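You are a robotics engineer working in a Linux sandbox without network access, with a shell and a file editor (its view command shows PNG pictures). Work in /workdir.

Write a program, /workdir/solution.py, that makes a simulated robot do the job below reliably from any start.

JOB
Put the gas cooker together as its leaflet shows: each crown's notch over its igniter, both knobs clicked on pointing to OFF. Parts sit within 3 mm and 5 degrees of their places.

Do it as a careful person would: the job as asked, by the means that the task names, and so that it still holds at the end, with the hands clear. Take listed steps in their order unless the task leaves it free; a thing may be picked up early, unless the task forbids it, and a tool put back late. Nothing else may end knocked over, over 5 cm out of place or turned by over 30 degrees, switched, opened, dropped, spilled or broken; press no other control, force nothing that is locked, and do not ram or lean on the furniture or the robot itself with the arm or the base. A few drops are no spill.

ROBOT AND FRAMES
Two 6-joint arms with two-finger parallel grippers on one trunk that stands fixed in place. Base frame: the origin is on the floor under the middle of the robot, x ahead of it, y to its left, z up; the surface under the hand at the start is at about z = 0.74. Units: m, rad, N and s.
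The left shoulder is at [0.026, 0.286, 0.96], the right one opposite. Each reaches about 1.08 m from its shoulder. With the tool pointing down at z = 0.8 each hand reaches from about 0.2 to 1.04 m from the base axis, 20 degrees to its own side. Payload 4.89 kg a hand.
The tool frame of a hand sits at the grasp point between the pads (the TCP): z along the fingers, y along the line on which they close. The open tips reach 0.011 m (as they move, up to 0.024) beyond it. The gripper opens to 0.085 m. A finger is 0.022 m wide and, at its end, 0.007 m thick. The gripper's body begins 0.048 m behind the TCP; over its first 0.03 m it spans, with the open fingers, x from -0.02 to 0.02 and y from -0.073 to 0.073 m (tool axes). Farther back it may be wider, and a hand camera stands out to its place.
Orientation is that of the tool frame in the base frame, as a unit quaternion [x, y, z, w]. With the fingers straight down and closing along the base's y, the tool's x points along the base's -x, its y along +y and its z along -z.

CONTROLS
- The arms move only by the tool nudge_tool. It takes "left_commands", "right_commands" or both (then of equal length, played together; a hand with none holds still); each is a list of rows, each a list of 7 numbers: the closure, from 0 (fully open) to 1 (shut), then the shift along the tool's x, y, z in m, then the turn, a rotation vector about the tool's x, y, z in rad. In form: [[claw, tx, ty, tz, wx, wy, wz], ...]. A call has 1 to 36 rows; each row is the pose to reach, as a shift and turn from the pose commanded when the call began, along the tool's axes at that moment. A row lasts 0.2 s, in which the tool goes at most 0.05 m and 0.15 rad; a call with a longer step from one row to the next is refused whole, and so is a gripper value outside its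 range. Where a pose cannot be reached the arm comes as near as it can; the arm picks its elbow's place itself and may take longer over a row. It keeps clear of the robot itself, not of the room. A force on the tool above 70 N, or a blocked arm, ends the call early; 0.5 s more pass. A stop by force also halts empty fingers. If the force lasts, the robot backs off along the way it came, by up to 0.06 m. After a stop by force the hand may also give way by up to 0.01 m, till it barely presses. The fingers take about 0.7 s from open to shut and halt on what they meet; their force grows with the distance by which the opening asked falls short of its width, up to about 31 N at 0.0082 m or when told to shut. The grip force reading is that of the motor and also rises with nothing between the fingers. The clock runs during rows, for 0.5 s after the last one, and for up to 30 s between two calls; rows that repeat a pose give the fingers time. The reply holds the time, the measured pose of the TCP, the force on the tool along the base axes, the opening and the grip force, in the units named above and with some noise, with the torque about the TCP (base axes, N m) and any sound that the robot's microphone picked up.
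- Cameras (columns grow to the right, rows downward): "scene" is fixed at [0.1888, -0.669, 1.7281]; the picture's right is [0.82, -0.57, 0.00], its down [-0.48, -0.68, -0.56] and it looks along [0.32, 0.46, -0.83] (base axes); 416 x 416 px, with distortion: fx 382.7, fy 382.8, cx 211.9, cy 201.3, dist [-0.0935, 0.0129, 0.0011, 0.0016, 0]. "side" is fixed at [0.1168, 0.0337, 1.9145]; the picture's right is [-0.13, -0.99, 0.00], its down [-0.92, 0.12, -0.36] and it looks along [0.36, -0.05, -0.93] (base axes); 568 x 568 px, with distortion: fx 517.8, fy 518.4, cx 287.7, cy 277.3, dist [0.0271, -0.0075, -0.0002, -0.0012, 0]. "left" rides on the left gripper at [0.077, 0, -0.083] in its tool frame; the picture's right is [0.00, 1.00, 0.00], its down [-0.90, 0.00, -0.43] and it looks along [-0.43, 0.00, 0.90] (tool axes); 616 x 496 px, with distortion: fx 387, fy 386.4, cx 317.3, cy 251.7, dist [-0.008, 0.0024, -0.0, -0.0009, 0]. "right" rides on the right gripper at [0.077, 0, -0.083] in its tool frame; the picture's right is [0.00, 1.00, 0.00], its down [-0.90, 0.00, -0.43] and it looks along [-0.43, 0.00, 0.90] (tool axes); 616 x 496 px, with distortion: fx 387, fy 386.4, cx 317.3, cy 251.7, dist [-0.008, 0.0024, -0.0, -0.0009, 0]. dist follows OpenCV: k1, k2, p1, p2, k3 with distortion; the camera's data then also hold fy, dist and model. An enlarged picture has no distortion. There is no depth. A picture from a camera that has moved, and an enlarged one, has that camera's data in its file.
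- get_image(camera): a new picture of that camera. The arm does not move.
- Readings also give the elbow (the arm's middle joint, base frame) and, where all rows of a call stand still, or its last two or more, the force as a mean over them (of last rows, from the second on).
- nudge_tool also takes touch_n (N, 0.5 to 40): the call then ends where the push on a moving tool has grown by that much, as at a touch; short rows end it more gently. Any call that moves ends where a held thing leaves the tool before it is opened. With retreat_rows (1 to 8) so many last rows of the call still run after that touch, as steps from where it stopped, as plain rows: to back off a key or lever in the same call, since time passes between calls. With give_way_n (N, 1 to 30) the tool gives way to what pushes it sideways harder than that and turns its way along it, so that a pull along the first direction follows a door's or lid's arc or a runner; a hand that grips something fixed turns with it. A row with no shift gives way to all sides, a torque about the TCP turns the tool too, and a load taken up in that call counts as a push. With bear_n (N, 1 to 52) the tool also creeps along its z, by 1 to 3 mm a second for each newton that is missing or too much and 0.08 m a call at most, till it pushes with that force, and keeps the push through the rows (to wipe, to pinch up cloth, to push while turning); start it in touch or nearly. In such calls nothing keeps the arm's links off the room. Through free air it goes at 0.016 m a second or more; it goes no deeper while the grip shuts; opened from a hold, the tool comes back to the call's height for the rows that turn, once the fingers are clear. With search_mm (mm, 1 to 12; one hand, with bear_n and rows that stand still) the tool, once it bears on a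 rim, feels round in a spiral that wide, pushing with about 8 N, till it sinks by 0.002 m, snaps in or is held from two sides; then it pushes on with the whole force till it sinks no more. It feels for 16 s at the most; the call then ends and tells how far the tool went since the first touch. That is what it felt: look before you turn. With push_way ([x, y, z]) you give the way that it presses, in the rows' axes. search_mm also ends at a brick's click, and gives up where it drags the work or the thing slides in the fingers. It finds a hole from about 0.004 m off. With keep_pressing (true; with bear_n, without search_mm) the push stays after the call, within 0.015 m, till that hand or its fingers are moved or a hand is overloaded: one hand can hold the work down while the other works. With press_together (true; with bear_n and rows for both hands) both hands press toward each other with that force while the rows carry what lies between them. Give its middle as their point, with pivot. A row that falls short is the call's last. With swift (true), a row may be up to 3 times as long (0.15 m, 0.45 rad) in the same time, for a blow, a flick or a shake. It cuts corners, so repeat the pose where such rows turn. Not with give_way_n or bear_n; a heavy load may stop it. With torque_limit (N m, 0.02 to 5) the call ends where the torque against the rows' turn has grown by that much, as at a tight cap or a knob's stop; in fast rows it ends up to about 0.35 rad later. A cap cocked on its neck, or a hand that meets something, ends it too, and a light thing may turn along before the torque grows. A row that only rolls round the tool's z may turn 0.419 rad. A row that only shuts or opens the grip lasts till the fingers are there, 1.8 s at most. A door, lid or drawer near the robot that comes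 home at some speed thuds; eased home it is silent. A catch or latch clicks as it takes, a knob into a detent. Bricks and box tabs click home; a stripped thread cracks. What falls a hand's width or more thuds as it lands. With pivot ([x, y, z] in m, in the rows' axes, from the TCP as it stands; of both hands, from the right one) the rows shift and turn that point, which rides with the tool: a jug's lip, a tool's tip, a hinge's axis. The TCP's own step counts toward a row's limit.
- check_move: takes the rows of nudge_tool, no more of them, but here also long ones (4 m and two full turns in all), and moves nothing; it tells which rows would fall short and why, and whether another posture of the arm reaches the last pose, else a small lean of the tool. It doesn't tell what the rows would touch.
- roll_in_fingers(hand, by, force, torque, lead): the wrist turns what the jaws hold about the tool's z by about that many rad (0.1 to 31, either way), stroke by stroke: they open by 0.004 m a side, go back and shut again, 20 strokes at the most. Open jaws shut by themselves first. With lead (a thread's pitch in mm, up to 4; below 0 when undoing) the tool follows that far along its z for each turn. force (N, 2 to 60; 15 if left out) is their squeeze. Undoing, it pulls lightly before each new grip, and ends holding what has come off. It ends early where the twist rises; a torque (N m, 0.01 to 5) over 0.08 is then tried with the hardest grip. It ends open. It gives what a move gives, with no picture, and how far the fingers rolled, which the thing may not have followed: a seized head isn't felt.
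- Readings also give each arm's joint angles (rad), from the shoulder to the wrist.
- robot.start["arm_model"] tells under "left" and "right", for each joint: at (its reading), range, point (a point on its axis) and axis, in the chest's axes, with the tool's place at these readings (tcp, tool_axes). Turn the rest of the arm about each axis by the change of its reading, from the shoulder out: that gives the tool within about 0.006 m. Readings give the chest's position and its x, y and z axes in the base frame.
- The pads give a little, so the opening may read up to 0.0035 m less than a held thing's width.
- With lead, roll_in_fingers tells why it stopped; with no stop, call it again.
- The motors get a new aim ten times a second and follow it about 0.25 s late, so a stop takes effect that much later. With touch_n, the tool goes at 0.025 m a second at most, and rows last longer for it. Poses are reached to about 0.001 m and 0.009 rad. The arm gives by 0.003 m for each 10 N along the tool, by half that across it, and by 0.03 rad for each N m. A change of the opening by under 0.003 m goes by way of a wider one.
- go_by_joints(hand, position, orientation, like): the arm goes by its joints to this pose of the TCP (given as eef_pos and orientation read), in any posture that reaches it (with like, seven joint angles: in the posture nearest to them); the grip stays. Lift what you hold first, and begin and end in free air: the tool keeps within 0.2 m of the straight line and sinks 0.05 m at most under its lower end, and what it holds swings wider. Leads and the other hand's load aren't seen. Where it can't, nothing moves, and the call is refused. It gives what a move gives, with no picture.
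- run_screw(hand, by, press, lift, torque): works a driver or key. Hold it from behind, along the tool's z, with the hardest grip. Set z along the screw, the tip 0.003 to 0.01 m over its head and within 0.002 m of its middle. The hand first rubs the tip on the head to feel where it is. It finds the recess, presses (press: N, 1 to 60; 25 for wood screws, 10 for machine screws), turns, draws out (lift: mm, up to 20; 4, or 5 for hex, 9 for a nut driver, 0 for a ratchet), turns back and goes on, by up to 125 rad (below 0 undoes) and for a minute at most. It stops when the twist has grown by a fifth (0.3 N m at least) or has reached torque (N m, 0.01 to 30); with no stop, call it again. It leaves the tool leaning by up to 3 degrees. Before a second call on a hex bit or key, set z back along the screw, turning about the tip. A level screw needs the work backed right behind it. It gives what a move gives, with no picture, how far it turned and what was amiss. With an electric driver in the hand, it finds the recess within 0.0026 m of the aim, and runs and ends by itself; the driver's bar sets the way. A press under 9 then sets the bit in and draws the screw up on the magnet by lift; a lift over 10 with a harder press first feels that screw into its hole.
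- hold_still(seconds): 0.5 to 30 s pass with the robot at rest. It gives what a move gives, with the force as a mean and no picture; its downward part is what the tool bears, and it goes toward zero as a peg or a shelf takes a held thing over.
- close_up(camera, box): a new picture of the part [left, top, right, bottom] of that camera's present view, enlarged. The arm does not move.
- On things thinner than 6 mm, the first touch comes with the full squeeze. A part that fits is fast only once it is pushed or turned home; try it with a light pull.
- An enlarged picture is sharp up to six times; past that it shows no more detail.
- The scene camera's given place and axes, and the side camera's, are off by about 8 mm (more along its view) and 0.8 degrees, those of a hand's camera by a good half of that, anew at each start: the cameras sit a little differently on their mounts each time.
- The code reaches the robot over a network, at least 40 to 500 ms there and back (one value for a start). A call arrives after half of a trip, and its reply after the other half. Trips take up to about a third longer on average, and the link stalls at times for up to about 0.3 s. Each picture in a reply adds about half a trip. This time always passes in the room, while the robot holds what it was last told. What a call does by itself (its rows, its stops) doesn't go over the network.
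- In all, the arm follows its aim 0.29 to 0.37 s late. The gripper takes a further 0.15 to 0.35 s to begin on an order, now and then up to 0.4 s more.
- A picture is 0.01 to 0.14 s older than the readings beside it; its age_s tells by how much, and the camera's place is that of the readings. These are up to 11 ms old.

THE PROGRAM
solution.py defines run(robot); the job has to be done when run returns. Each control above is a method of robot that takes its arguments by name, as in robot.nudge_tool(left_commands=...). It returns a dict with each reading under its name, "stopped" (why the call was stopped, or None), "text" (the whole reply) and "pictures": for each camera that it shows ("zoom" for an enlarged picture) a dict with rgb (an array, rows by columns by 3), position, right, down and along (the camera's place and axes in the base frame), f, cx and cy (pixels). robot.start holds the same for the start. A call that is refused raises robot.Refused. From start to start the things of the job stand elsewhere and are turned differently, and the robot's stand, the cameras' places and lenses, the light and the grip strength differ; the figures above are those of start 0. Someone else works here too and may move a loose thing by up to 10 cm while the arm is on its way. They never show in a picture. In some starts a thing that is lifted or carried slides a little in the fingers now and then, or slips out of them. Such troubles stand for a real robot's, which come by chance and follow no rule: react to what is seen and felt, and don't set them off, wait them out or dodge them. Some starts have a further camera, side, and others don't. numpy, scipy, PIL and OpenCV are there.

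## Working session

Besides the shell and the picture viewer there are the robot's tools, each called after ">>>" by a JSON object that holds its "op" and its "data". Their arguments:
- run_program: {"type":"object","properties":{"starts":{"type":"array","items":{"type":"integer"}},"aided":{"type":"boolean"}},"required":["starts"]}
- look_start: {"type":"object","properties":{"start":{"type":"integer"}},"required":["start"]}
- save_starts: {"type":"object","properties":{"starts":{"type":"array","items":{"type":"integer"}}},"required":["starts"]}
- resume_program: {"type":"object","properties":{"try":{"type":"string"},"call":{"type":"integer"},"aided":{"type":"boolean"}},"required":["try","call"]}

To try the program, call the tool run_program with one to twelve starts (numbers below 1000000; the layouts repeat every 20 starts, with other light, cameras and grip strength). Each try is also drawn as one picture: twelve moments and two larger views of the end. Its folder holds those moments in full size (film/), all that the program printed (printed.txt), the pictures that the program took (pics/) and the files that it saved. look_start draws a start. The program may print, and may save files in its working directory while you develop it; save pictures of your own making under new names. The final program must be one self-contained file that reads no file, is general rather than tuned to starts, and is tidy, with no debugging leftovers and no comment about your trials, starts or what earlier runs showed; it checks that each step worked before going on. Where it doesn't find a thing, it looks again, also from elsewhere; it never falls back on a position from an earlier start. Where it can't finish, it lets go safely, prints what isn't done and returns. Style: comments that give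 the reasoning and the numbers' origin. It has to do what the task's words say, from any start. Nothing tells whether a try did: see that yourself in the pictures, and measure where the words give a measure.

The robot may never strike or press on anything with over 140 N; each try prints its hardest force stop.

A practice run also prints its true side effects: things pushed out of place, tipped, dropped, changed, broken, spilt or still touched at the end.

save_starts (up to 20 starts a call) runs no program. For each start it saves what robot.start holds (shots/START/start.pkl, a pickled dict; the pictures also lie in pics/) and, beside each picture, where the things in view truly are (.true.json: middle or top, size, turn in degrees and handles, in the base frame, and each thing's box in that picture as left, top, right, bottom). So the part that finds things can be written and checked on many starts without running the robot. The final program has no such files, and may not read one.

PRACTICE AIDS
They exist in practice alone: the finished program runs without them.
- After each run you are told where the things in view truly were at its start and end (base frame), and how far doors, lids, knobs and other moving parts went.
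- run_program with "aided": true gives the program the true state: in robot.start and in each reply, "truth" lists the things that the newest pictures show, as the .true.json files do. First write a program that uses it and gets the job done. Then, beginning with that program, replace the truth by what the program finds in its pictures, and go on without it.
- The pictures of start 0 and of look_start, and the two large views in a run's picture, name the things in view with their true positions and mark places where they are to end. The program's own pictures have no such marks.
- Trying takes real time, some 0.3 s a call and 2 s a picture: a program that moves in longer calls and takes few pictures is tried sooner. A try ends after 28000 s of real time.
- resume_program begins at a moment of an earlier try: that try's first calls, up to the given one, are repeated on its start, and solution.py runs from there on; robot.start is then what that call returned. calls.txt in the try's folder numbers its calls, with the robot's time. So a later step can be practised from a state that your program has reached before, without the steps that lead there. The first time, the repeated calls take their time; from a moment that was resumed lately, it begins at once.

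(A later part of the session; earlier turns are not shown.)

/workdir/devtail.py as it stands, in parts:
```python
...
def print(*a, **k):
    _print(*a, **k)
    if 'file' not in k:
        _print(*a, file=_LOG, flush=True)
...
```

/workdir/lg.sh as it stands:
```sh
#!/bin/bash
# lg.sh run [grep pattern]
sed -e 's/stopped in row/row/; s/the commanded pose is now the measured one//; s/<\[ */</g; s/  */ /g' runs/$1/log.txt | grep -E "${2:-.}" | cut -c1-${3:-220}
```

>>> {"op": "run_program", "data": {"starts": [120,124,129,132], "aided": true}}

```text
start 120: the program ran to its end; ended at 1558 s after 873 calls; force stops 0; side effects: cooker pan small was dropped, not set down; cooker grate large was dropped, not set down; cooker crown large was dropped, not set down; picture: runs/019_start120/film.png
truly, at the start (base frame, m): cooker body middle [0.504, -0.07, 0.788], turned -90.0 degrees; large drip pan middle [0.413, -0.48, 0.756], turned -57.0 degrees; large burner crown middle [0.501, -0.349, 0.76], turned 137.0 degrees; large cooker ring cap middle [0.595, -0.349, 0.756], turned -21.0 degrees; square cooker grid middle [0.645, -0.504, 0.772], turned 78.0 degrees; small drip pan middle [0.382, 0.323, 0.756], turned -170.0 degrees; small burner crown middle [0.519, 0.18, 0.76], turned -26.0 degrees; small cooker ring cap middle [0.691, 0.207, 0.756], turned 80.0 degrees; square cooker grid middle [0.643, 0.394, 0.772], turned 156.0 degrees; gas knob middle [0.677, 0.039, 0.754], turned -94.0 degrees; gas knob middle [0.392, 0.201, 0.762], turned -20.0 degrees; parts board middle [0.503, -0.421, 0.744], turned -93.0 degrees; parts board middle [0.528, 0.276, 0.744], turned -88.0 degrees; gas cooker leaflet middle [0.833, -0.062, 0.873],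 turned -87.0 degrees
truly, at the end (base frame, m): cooker body middle [0.504, -0.07, 0.788], turned -90.0 degrees; large drip pan middle [0.4, -0.479, 0.756], turned -53.0 degrees; large burner crown middle [0.529, -0.363, 0.76], turned -84.0 degrees; large cooker ring cap middle [0.687, -0.377, 0.748], turned 123.0 degrees; square cooker grid middle [0.589, -0.477, 0.775], turned -62.0 degrees; small drip pan middle [0.459, 0.371, 0.756], turned -41.0 degrees; small burner crown middle [0.519, 0.18, 0.76], turned -26.0 degrees; small cooker ring cap middle [0.508, 0.261, 0.756], turned 161.0 degrees; square cooker grid middle [0.645, 0.395, 0.772], turned 156.0 degrees; gas knob middle [0.498, 0.139, 0.765], turned 105.0 degrees; gas knob middle [0.457, 0.538, 0.754], turned -161.0 degrees; parts board middle [0.503, -0.421, 0.744], turned -93.0 degrees; parts board middle [0.528, 0.276, 0.744], turned -88.0 degrees
The large crown is in the way.
Not done: large drip pan, small drip pan, large crown, small crown, large cap, small cap, grid of the large burner, grid of the small burner, knob of the large burner, knob of the small burner.

start 124: the program ran to its end; ended at 793 s after 440 calls; force stops 0; side effects: cooker pan small was dropped, not set down; cooker crown large was dropped, not set down; cooker grate large was dropped, not set down; picture: runs/019_start124/film.png
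truly, at the start (base frame, m): cooker body middle [0.604, -0.07, 0.788], turned -90.0 degrees; large drip pan middle [0.49, -0.495, 0.756], turned -170.0 degrees; large burner crown middle [0.702, -0.394, 0.76], turned -10.0 degrees; large cooker ring cap middle [0.554, -0.379, 0.756], turned -83.0 degrees; square cooker grid middle [0.649, -0.531, 0.772], turned 1.0 degrees; small drip pan middle [0.506, 0.371, 0.756], turned -79.0 degrees; small burner crown middle [0.435, 0.22, 0.76], turned 11.0 degrees; small cooker ring cap middle [0.624, 0.219, 0.756], turned -75.0 degrees; square cooker grid middle [0.733, 0.365, 0.772], turned -36.0 degrees; gas knob middle [0.48, -0.377, 0.762], turned 2.0 degrees; gas knob middle [0.738, 0.184, 0.762], turned 168.0 degrees; parts board middle [0.604, -0.402, 0.744], turned -90.0 degrees; parts board middle [0.598, 0.278, 0.744], turned -95.0 degrees
truly, at the end (base frame, m): cooker body middle [0.602, -0.065, 0.788], turned -91.0 degrees; large drip pan middle [0.484, -0.492, 0.756], turned -170.0 degrees; large burner crown middle [0.605, -0.399, 0.76], turned 152.0 degrees; large cooker ring cap middle [0.516, -0.352, 0.756], turned -3.0 degrees; square cooker grid middle [0.62, -0.544, 0.772], turned -80.0 degrees; small drip pan middle [0.564, 0.223, 0.756], turned -28.0 degrees; small burner crown middle [0.435, 0.22, 0.76], turned 11.0 degrees; small cooker ring cap middle [0.68, 0.239, 0.756], turned -77.0 degrees; square cooker grid middle [0.733, 0.365, 0.772], turned -36.0 degrees; gas knob middle [0.613, -0.459, 0.762], turned -40.0 degrees; gas knob middle [0.703, 0.181, 0.762], turned 90.0 degrees; parts board middle [0.598, 0.278, 0.744], turned -95.0 degrees; parts board middle [0.604, -0.402, 0.744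], turned -90.0 degrees
Not done: large drip pan, small drip pan, large crown, small crown, large cap, small cap, grid of the large burner, grid of the small burner, knob of the large burner, knob of the small burner.

start 129: the program ran to its end; ended at 928 s after 499 calls; force stops 0; side effects: cooker grate large was dropped, not set down; cooker crown small was dropped, not set down; cooker pan large was dropped, not set down; picture: runs/019_start129/film.png
truly, at the start (base frame, m): cooker body middle [0.604, 0.03, 0.788], turned -90.0 degrees; large drip pan middle [0.513, -0.421, 0.756], turned 125.0 degrees; large burner crown middle [0.454, -0.259, 0.76], turned -25.0 degrees; large cooker ring cap middle [0.592, -0.254, 0.756], turned 22.0 degrees; square cooker grid middle [0.722, -0.398, 0.772], turned -158.0 degrees; small drip pan middle [0.472, 0.399, 0.756], turned 167.0 degrees; small burner crown middle [0.428, 0.262, 0.755], turned 4.0 degrees; small cooker ring cap middle [0.632, 0.319, 0.756], turned -128.0 degrees; square cooker grid middle [0.735, 0.48, 0.772], turned -178.0 degrees; gas knob middle [0.782, -0.225, 0.754], turned 26.0 degrees; gas knob middle [0.779, 0.275, 0.759], turned 65.0 degrees; parts board middle [0.604, 0.362, 0.744], turned -90.0 degrees; parts board middle [0.604, -0.33, 0.744], turned -84.0 degrees; gas cooker leaflet middle [0.929, 0.028, 0.873], turned -92.0 degrees
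truly, at the end (base frame, m): cooker body middle [0.604, 0.03, 0.788], turned -90.0 degrees; large drip pan middle [0.647, -0.384, 0.77], turned 105.0 degrees; large burner crown middle [0.453, -0.259, 0.76], turned -25.0 degrees; large cooker ring cap middle [0.592, -0.254, 0.756], turned 32.0 degrees; square cooker grid middle [0.617, -0.501, 0.771], turned -54.0 degrees; small drip pan middle [0.47, 0.399, 0.756], turned 167.0 degrees; small burner crown middle [0.584, 0.4, 0.76], turned 100.0 degrees; small cooker ring cap middle [0.606, 0.288, 0.756], turned -69.0 degrees; square cooker grid middle [0.735, 0.48, 0.772], turned -178.0 degrees; gas knob middle [0.575, -0.299, 0.762], turned 139.0 degrees; gas knob middle [0.742, 0.279, 0.762], turned 90.0 degrees; parts board middle [0.604, 0.362, 0.744], turned -90.0 degrees; parts board middle [0.604, -0.33, 0.744], turned -84.0 degrees
Not done: large drip pan, small drip pan, large crown, small crown, large cap, small cap, grid of the large burner, grid of the small burner, knob of the large burner, knob of the small burner.

start 132: the program ran to its end; ended at 543 s after 300 calls; force stops 0; side effects: cooker grate large was dropped, not set down; cooker pan large was dropped, not set down; cooker crown small was dropped, not set down; picture: runs/019_start132/film.png
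truly, at the start (base frame, m): cooker body middle [0.654, -0.07, 0.788], turned -90.0 degrees; large drip pan middle [0.595, -0.504, 0.756], turned 27.0 degrees; large burner crown middle [0.49, -0.329, 0.76], turned -60.0 degrees; large cooker ring cap middle [0.639, -0.317, 0.756], turned -90.0 degrees; square cooker grid middle [0.782, -0.495, 0.772], turned -10.0 degrees; small drip pan middle [0.535, 0.383, 0.756], turned -162.0 degrees; small burner crown middle [0.84, 0.118, 0.752], turned -27.0 degrees; small cooker ring cap middle [0.639, 0.177, 0.756], turned -90.0 degrees; square cooker grid middle [0.752, 0.387, 0.772], turned 64.0 degrees; gas knob middle [0.831, -0.099, 0.754], turned 134.0 degrees; gas knob middle [0.72, 0.182, 0.762], turned -51.0 degrees; parts board middle [0.654, 0.262, 0.744], turned -90.0 degrees; parts board middle [0.654, -0.402, 0.744], turned -90.0 degrees
truly, at the end (base frame, m): cooker body middle [0.654, -0.07, 0.788], turned -90.0 degrees; large drip pan middle [0.615, -0.563, 0.753], turned -31.0 degrees; large burner crown middle [0.49, -0.329, 0.76], turned -60.0 degrees; large cooker ring cap middle [0.579, -0.364, 0.756], turned 64.0 degrees; square cooker grid middle [0.784, -0.441, 0.772], turned -100.0 degrees; small drip pan middle [0.535, 0.383, 0.756], turned -162.0 degrees; small burner crown middle [0.556, 0.26, 0.76], turned 21.0 degrees; small cooker ring cap middle [0.675, 0.219, 0.756], turned -90.0 degrees; square cooker grid middle [0.752, 0.387, 0.772], turned 64.0 degrees; gas knob middle [0.859, -0.271, 0.758], turned -150.0 degrees; gas knob middle [0.581, 0.186, 0.762], turned -31.0 degrees; parts board middle [0.654, -0.402, 0.744], turned -90.0 degrees; parts board middle [0.654, 0.262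, 0.744], turned -90.0 degrees
Not done: large drip pan, small drip pan, large crown, small crown, large cap, small cap, grid of the large burner, grid of the small burner, knob of the large burner, knob of the small burner.
```

```bash
cd /workdir; for s in 120 124 129 132; do echo == $s; grep RESULT runs/019_start$s/log.txt | cut -c8-; done
```

```text
== 120
grid flip p20 [177, 'out!', 176, 172, 172, 172, 180, 180]
knob gap p78 [84, 0]
small cap gap p90 [180, 0]
knob flip p111 [138, 'MISSING']
large cap gap p201 [180, 'room', 'room', 2]
large crown flip p218 [180, 0]
small drip pan flip p230 [180, 180, 180, 180, 180, 180, 180, 180]
== 124
grid flip p20 [180, 172, 179, 172, 180, 179, 3]
knob gap p77 [77, 0]
knob flip p90 [89, 0]
large cap gap p102 [180, 0]
large crown flip p114 [180, 0]
small drip pan flip p126 [0, 0]
== 129
grid flip p20 [177, 180, 'where!', 172, 168, 167, 180, 172]
knob gap p80 [90, 0]
small cap gap p91 [180, 0]
knob flip p103 [180, 0]
small crown flip p124 [0, 0]
large drip pan flip p132 [21, 18]
== 132
grid flip p20 [0, 3]
knob gap p28 [90, 0]
knob flip p42 [90, 'down!', 0]
large cap gap p68 [180, 0]
small crown flip p80 [36, 0]
large drip pan flip p88 [7, 6]
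```

```bash
cd /workdir && ./lg.sh 019_start120 "SNAP|lay down|set down" 230 | sed -E "s/\(\[0\.(6[0-9]+, 0\.[0-9]+|[0-9]+, 0\.[0-9]+), [0-9.]+\], [0-9]+\),? ?//g" | sed -n '1,12p'; ./lg.sh 019_start120 "SNAP|lay down|set down" 120 | tail -12; python3 - <<'E'
import cv2,numpy as np,glob
fs=sorted(glob.glob('/workdir/runs/019_start120/snap*.png')); print(len(fs))
ims=[cv2.resize(cv2.imread(f),(320,320)) for f in fs[:8]+fs[-4:]]
cv2.imwrite('/workdir/v/p1.png',np.vstack([np.hstack(ims[i:i+4]) for i in range(0,12,4)]))
E
```

```text
 [77 p26] lay down grid 7.82 <574.5 -520.7 807.6] tilt 50.0 yaw 97.1> 
 [79 p26] set down grid <573.9 -520.5 814.6] tilt 49.8 yaw 97.2> <576.6 -453.7 848.2] tilt 107.7 yaw 141.5> TOUCH 
 [82 p27] SNAP 1 down [([0.601, -0.517, 0.821], 51), ] 
 [86 p28] SNAP 2 open [([0.6, -0.517, 0.815], 49), ] 
 [90 p29] SNAP 3 back [([0.595, -0.516, 0.814], 48), ] 
 [94 p30] SNAP 4 back [([0.595, -0.516, 0.814], 48), ] 
 [107 p35] lay down grid 8.47 <613.1 -560.7 811.8] tilt 55.0 yaw -83.5> 
 [109 p35] set down grid <613.8 -560.6 813.8] tilt 54.5 yaw -83.4> <618.5 -493.6 846.6] tilt 112.4 yaw 147.2> TOUCH 
 [112 p36] SNAP 5 down [([0.642, -0.559, 0.823], 58), ] 
 [116 p37] SNAP 6 open [([0.642, -0.558, 0.818], 59), ] 
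 [120 p38] SNAP 7 back [([0.59, -0.539, 0.819], 82), ] 
 [124 p39] SNAP 8 back [([0.566, -0.535, 0.821], 81), ] 
 [823 p273] lay down small drip pan 10.4 <429.2 377.4 786.5] tilt 68.0 yaw 115.8> 
 [826 p273] set down small drip pan <427.8 377. 789.5] tilt 67.8 yaw 115.9> <432.1 336.8 792. ] tilt 102.8 yaw 160.5> TO
 [829 p274] SNAP 57 down [([0.589, -0.477, 0.775], 180), ([0.645, 0.395, 0.772], 3), ([0.498, 0.139, 0.765], 84), ([0.45
 [833 p275] SNAP 58 open [([0.589, -0.477, 0.775], 180), ([0.645, 0.395, 0.772], 3), ([0.498, 0.139, 0.765], 84), ([0.45
 [837 p276] SNAP 59 back [([0.589, -0.477, 0.775], 180), ([0.645, 0.395, 0.772], 3), ([0.498, 0.139, 0.765], 84), ([0.45
 [841 p277] SNAP 60 back [([0.589, -0.477, 0.775], 180), ([0.645, 0.395, 0.772], 3), ([0.498, 0.139, 0.765], 84), ([0.45
 [852 p281] lay down small drip pan 10.4 <429.2 377.4 786.6] tilt 68.0 yaw -122.2> 
 [855 p281] set down small drip pan <429.3 377.3 789.3] tilt 68.0 yaw -122.6> <433.5 337. 792.7] tilt 103.0 yaw 159.7> T
 [858 p282] SNAP 61 down [([0.589, -0.477, 0.775], 180), ([0.645, 0.395, 0.772], 3), ([0.498, 0.139, 0.765], 84), ([0.45
 [862 p283] SNAP 62 open [([0.589, -0.477, 0.775], 180), ([0.645, 0.395, 0.772], 3), ([0.498, 0.139, 0.765], 84), ([0.45
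 [866 p284] SNAP 63 back [([0.589, -0.477, 0.775], 180), ([0.645, 0.395, 0.772], 3), ([0.498, 0.139, 0.765], 84), ([0.45
 [870 p285] SNAP 64 back [([0.589, -0.477, 0.775], 180), ([0.645, 0.395, 0.772], 3), ([0.498, 0.139, 0.765], 84), ([0.45
64
```

View /workdir/v/p1.png

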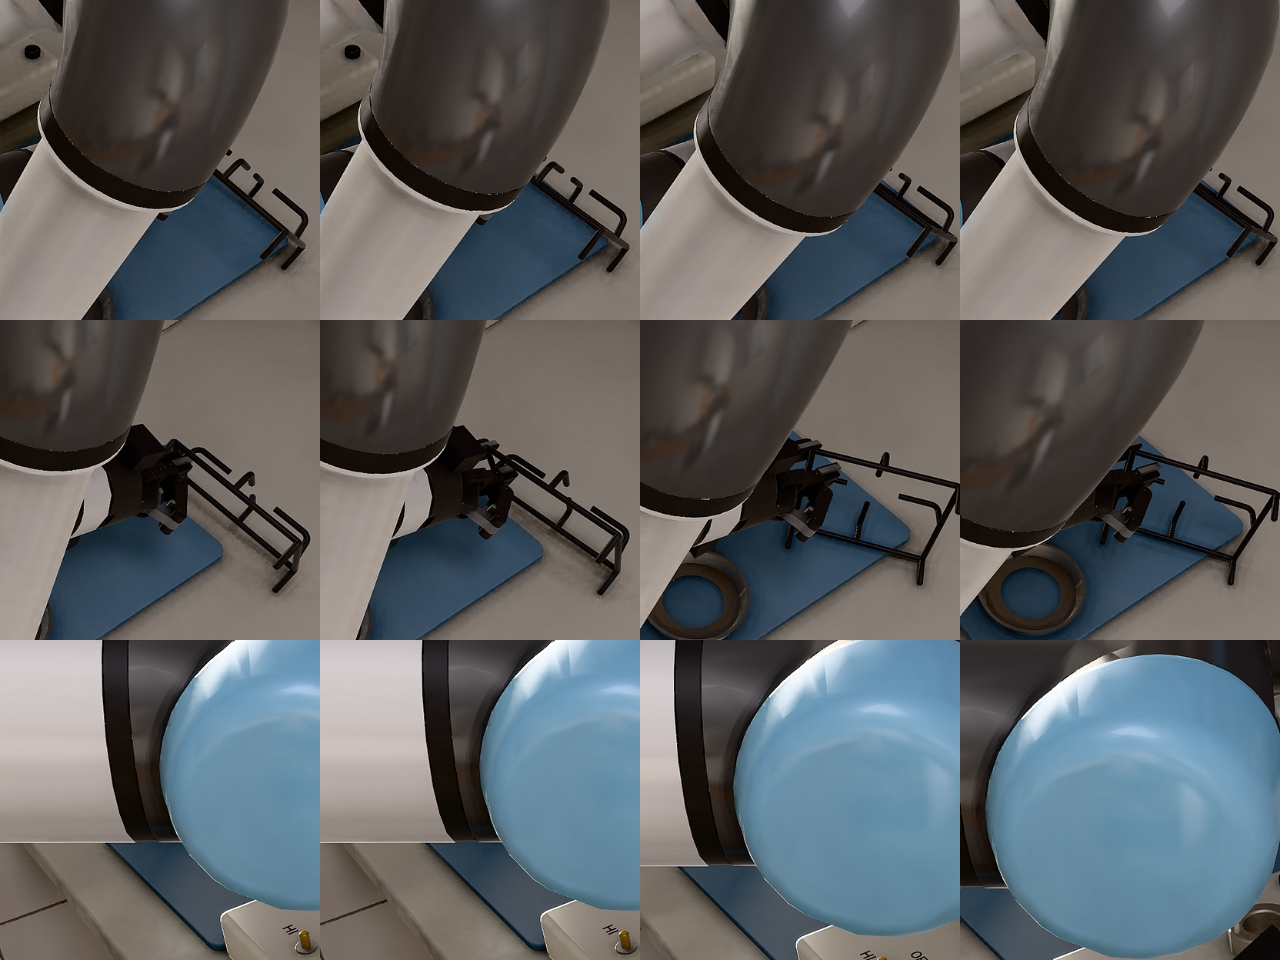

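```bash
cd /workdir && ls && wc -l src/* && cat mk.sh lg.sh devtail.py
```

```text
__pycache__
ba.py
ba2.py
built.py
cal007.pkl
cases.py
data.py
dbg.py
dev_film.py
dev_flip.py
dev_plan.py
dev_resume.py
dev_scatter.py
dev_stress.py
devtail.py
ed.py
ex1.py
ex2.py
ex3.py
ex4.py
ex5.py
he0.npy
lg.sh
lib0.py
meas.py
mk.sh
mkres.py
mont.py
pics
runs
shelf.py
shots
solution.py
src
src_v1
start0
t1.py
t10.py
t11.py
t12.py
t13.py
t14.py
t15.py
t16.py
t17.py
t18.py
t19.py
t2.py
t20.py
t21.py
t22.py
t3.py
t4.py
t5.py
t6.py
t7.py
t8.py
t9.py
truthlib.py
tumble_dev.py
v
  111 src/a_geometry.py
  169 src/b_shapes.py
  268 src/c_view.py
  310 src/d_find.py
  145 src/e_hand.py
  219 src/f_plan.py
  636 src/g_job.py
 1858 total
#!/bin/bash
cd /workdir; cat src/*.py devtail.py "$@" > solution.py; python3 -m py_compile solution.py && wc -l solution.py
#!/bin/bash
# lg.sh run [grep pattern]
sed -e 's/stopped in row/row/; s/the commanded pose is now the measured one//; s/<\[ */</g; s/  */ /g' runs/$1/log.txt | grep -E "${2:-.}" | cut -c1-${3:-220}


# ---- development only ----
import pickle as _pk, time as _tm
np.set_printoptions(precision=1, suppress=True, linewidth=200)
_LOG = open('log.txt', 'w')
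_print = print
def print(*a, **k):
    _print(*a, **k)
    if 'file' not in k:
        _print(*a, file=_LOG, flush=True)
_D = {'n': 0, 'truth': None, 'job': None}
_NAMES = {'large drip pan': 'large drip pan', 'small drip pan': 'small drip pan', 'large crown': 'large burner crown', 'small crown': 'small burner crown',
          'large cap': 'large cooker ring cap', 'small cap': 'small cooker ring cap', 'grid': 'square cooker grid', 'knob': 'gas knob'}


def _fmt(a):
    if isinstance(a, np.ndarray) and a.shape == (4, 4):
        return '<%s tilt %.1f yaw %.1f>' % (a[:3, 3] * 1000, tilt_of(a) / DEG, yaw_of(a) / DEG)
    if isinstance(a, np.ndarray) and a.shape == (3,) and np.abs(a).max() < 1.2:
        return str(a * 1000)
    if isinstance(a, (float, np.floating)):
        return '%.3g' % a
    if isinstance(a, tuple):
        return '(' + ' '.join(map(_fmt, a)) + ')'
    if isinstance(a, str) and 'as much as' in a:
        return 'TOUCH'
    return str(a)


def note(*a, view=None, pose=None, shape=None):
    extra = ''
    if view is not None and getattr(view, 'truth', None):
        ts = [t for t in view.truth if t['name'] == _NAMES[shape.name]]
        if ts:
            m = apply(pose, shape.middle)
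            t = min(ts, key=lambda t: norm(t['centre'] - m))
            extra = ' | vs truth %s tilt %.1f/%s yaw %.1f' % ((m - t['centre']) * 1000, tilt_of(pose) / DEG, t['tilt'],
                                                          wrap(yaw_of(pose) - (t['yaw'] + 90 * (shape.kind == 'knob')) * DEG, shape.period) / DEG if shape.period else 0)
    print('  [%d p%d]' % (_D.get('calls', 0), _D['n'] - 1), *map(_fmt, a), extra, flush=True, file=_LOG)


_look = Hand.look
def _dev_look(self):
    rep = self.robot.get_image(camera=self.name)
    _D['calls'] = _D.get('calls', 0) + 1
    p = rep['pictures'][self.name]
    v = View(p, self.pose, self.mount, self.opening)
    v.truth = rep.get('truth')
    _pk.dump({**{k: x for k, x in p.items() if k != 'rgb'}, 'png': cv2.imencode('.png', p['rgb'])[1], 'tool': self.pose, 'mount': self.mount, 'w': self.opening,
              'hand': self.name, 'cooker': self.cooker, 'truth': v.truth, 'load': self.load and (self.load[0].name, self.load[1])}, open('v%03d.pkl' % _D['n'], 'wb'))
    _D['n'] += 1
    return v
Hand.look = _dev_look
_play = Hand.play
def _dev_play(self, poses, **options):
    _D['calls'] = _D.get('calls', 0) + 1
    try:
        return _play(self, poses, **options)
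    finally:
        r = self.readings
        other = {k: r.pop(k) for k in list(r) if not k.startswith(('left', 'right', 'chest')) and k not in ('pictures', 'truth', 'text', 't', 'stopped', 'arm_model')}
        other = {k: v for k, v in other.items() if not k.startswith(('stopped in', 'hardest', 'stops so', 'row '))}
        if other or (r['stopped'] and 'as much as' not in r['stopped']):
            note('call', self.name, r['stopped'], other, self.pose, self.reading('wrist_force'))
Hand.play = _dev_play
_fc = Bench.find_cooker
def _dev_fc(self):
    out = _fc(self)
    for h in self.hands:
        note('cooker', h.name, h.cooker, h.mount[:3, 3])
    return out
Bench.find_cooker = _dev_fc
_sv = Bench.survey
def _dev_sv(self, shapes, views=()):
    _sv(self, shapes, views)
    note('survey', '; '.join(s.name + ' ' + ' '.join('%.2f@%d,%d' % (p.sure, *(p.middle[:2] * 1000)) for p in self.loose if p.shape is s and p.sure > 0.3) for s in shapes))
Bench.survey = _dev_sv
```

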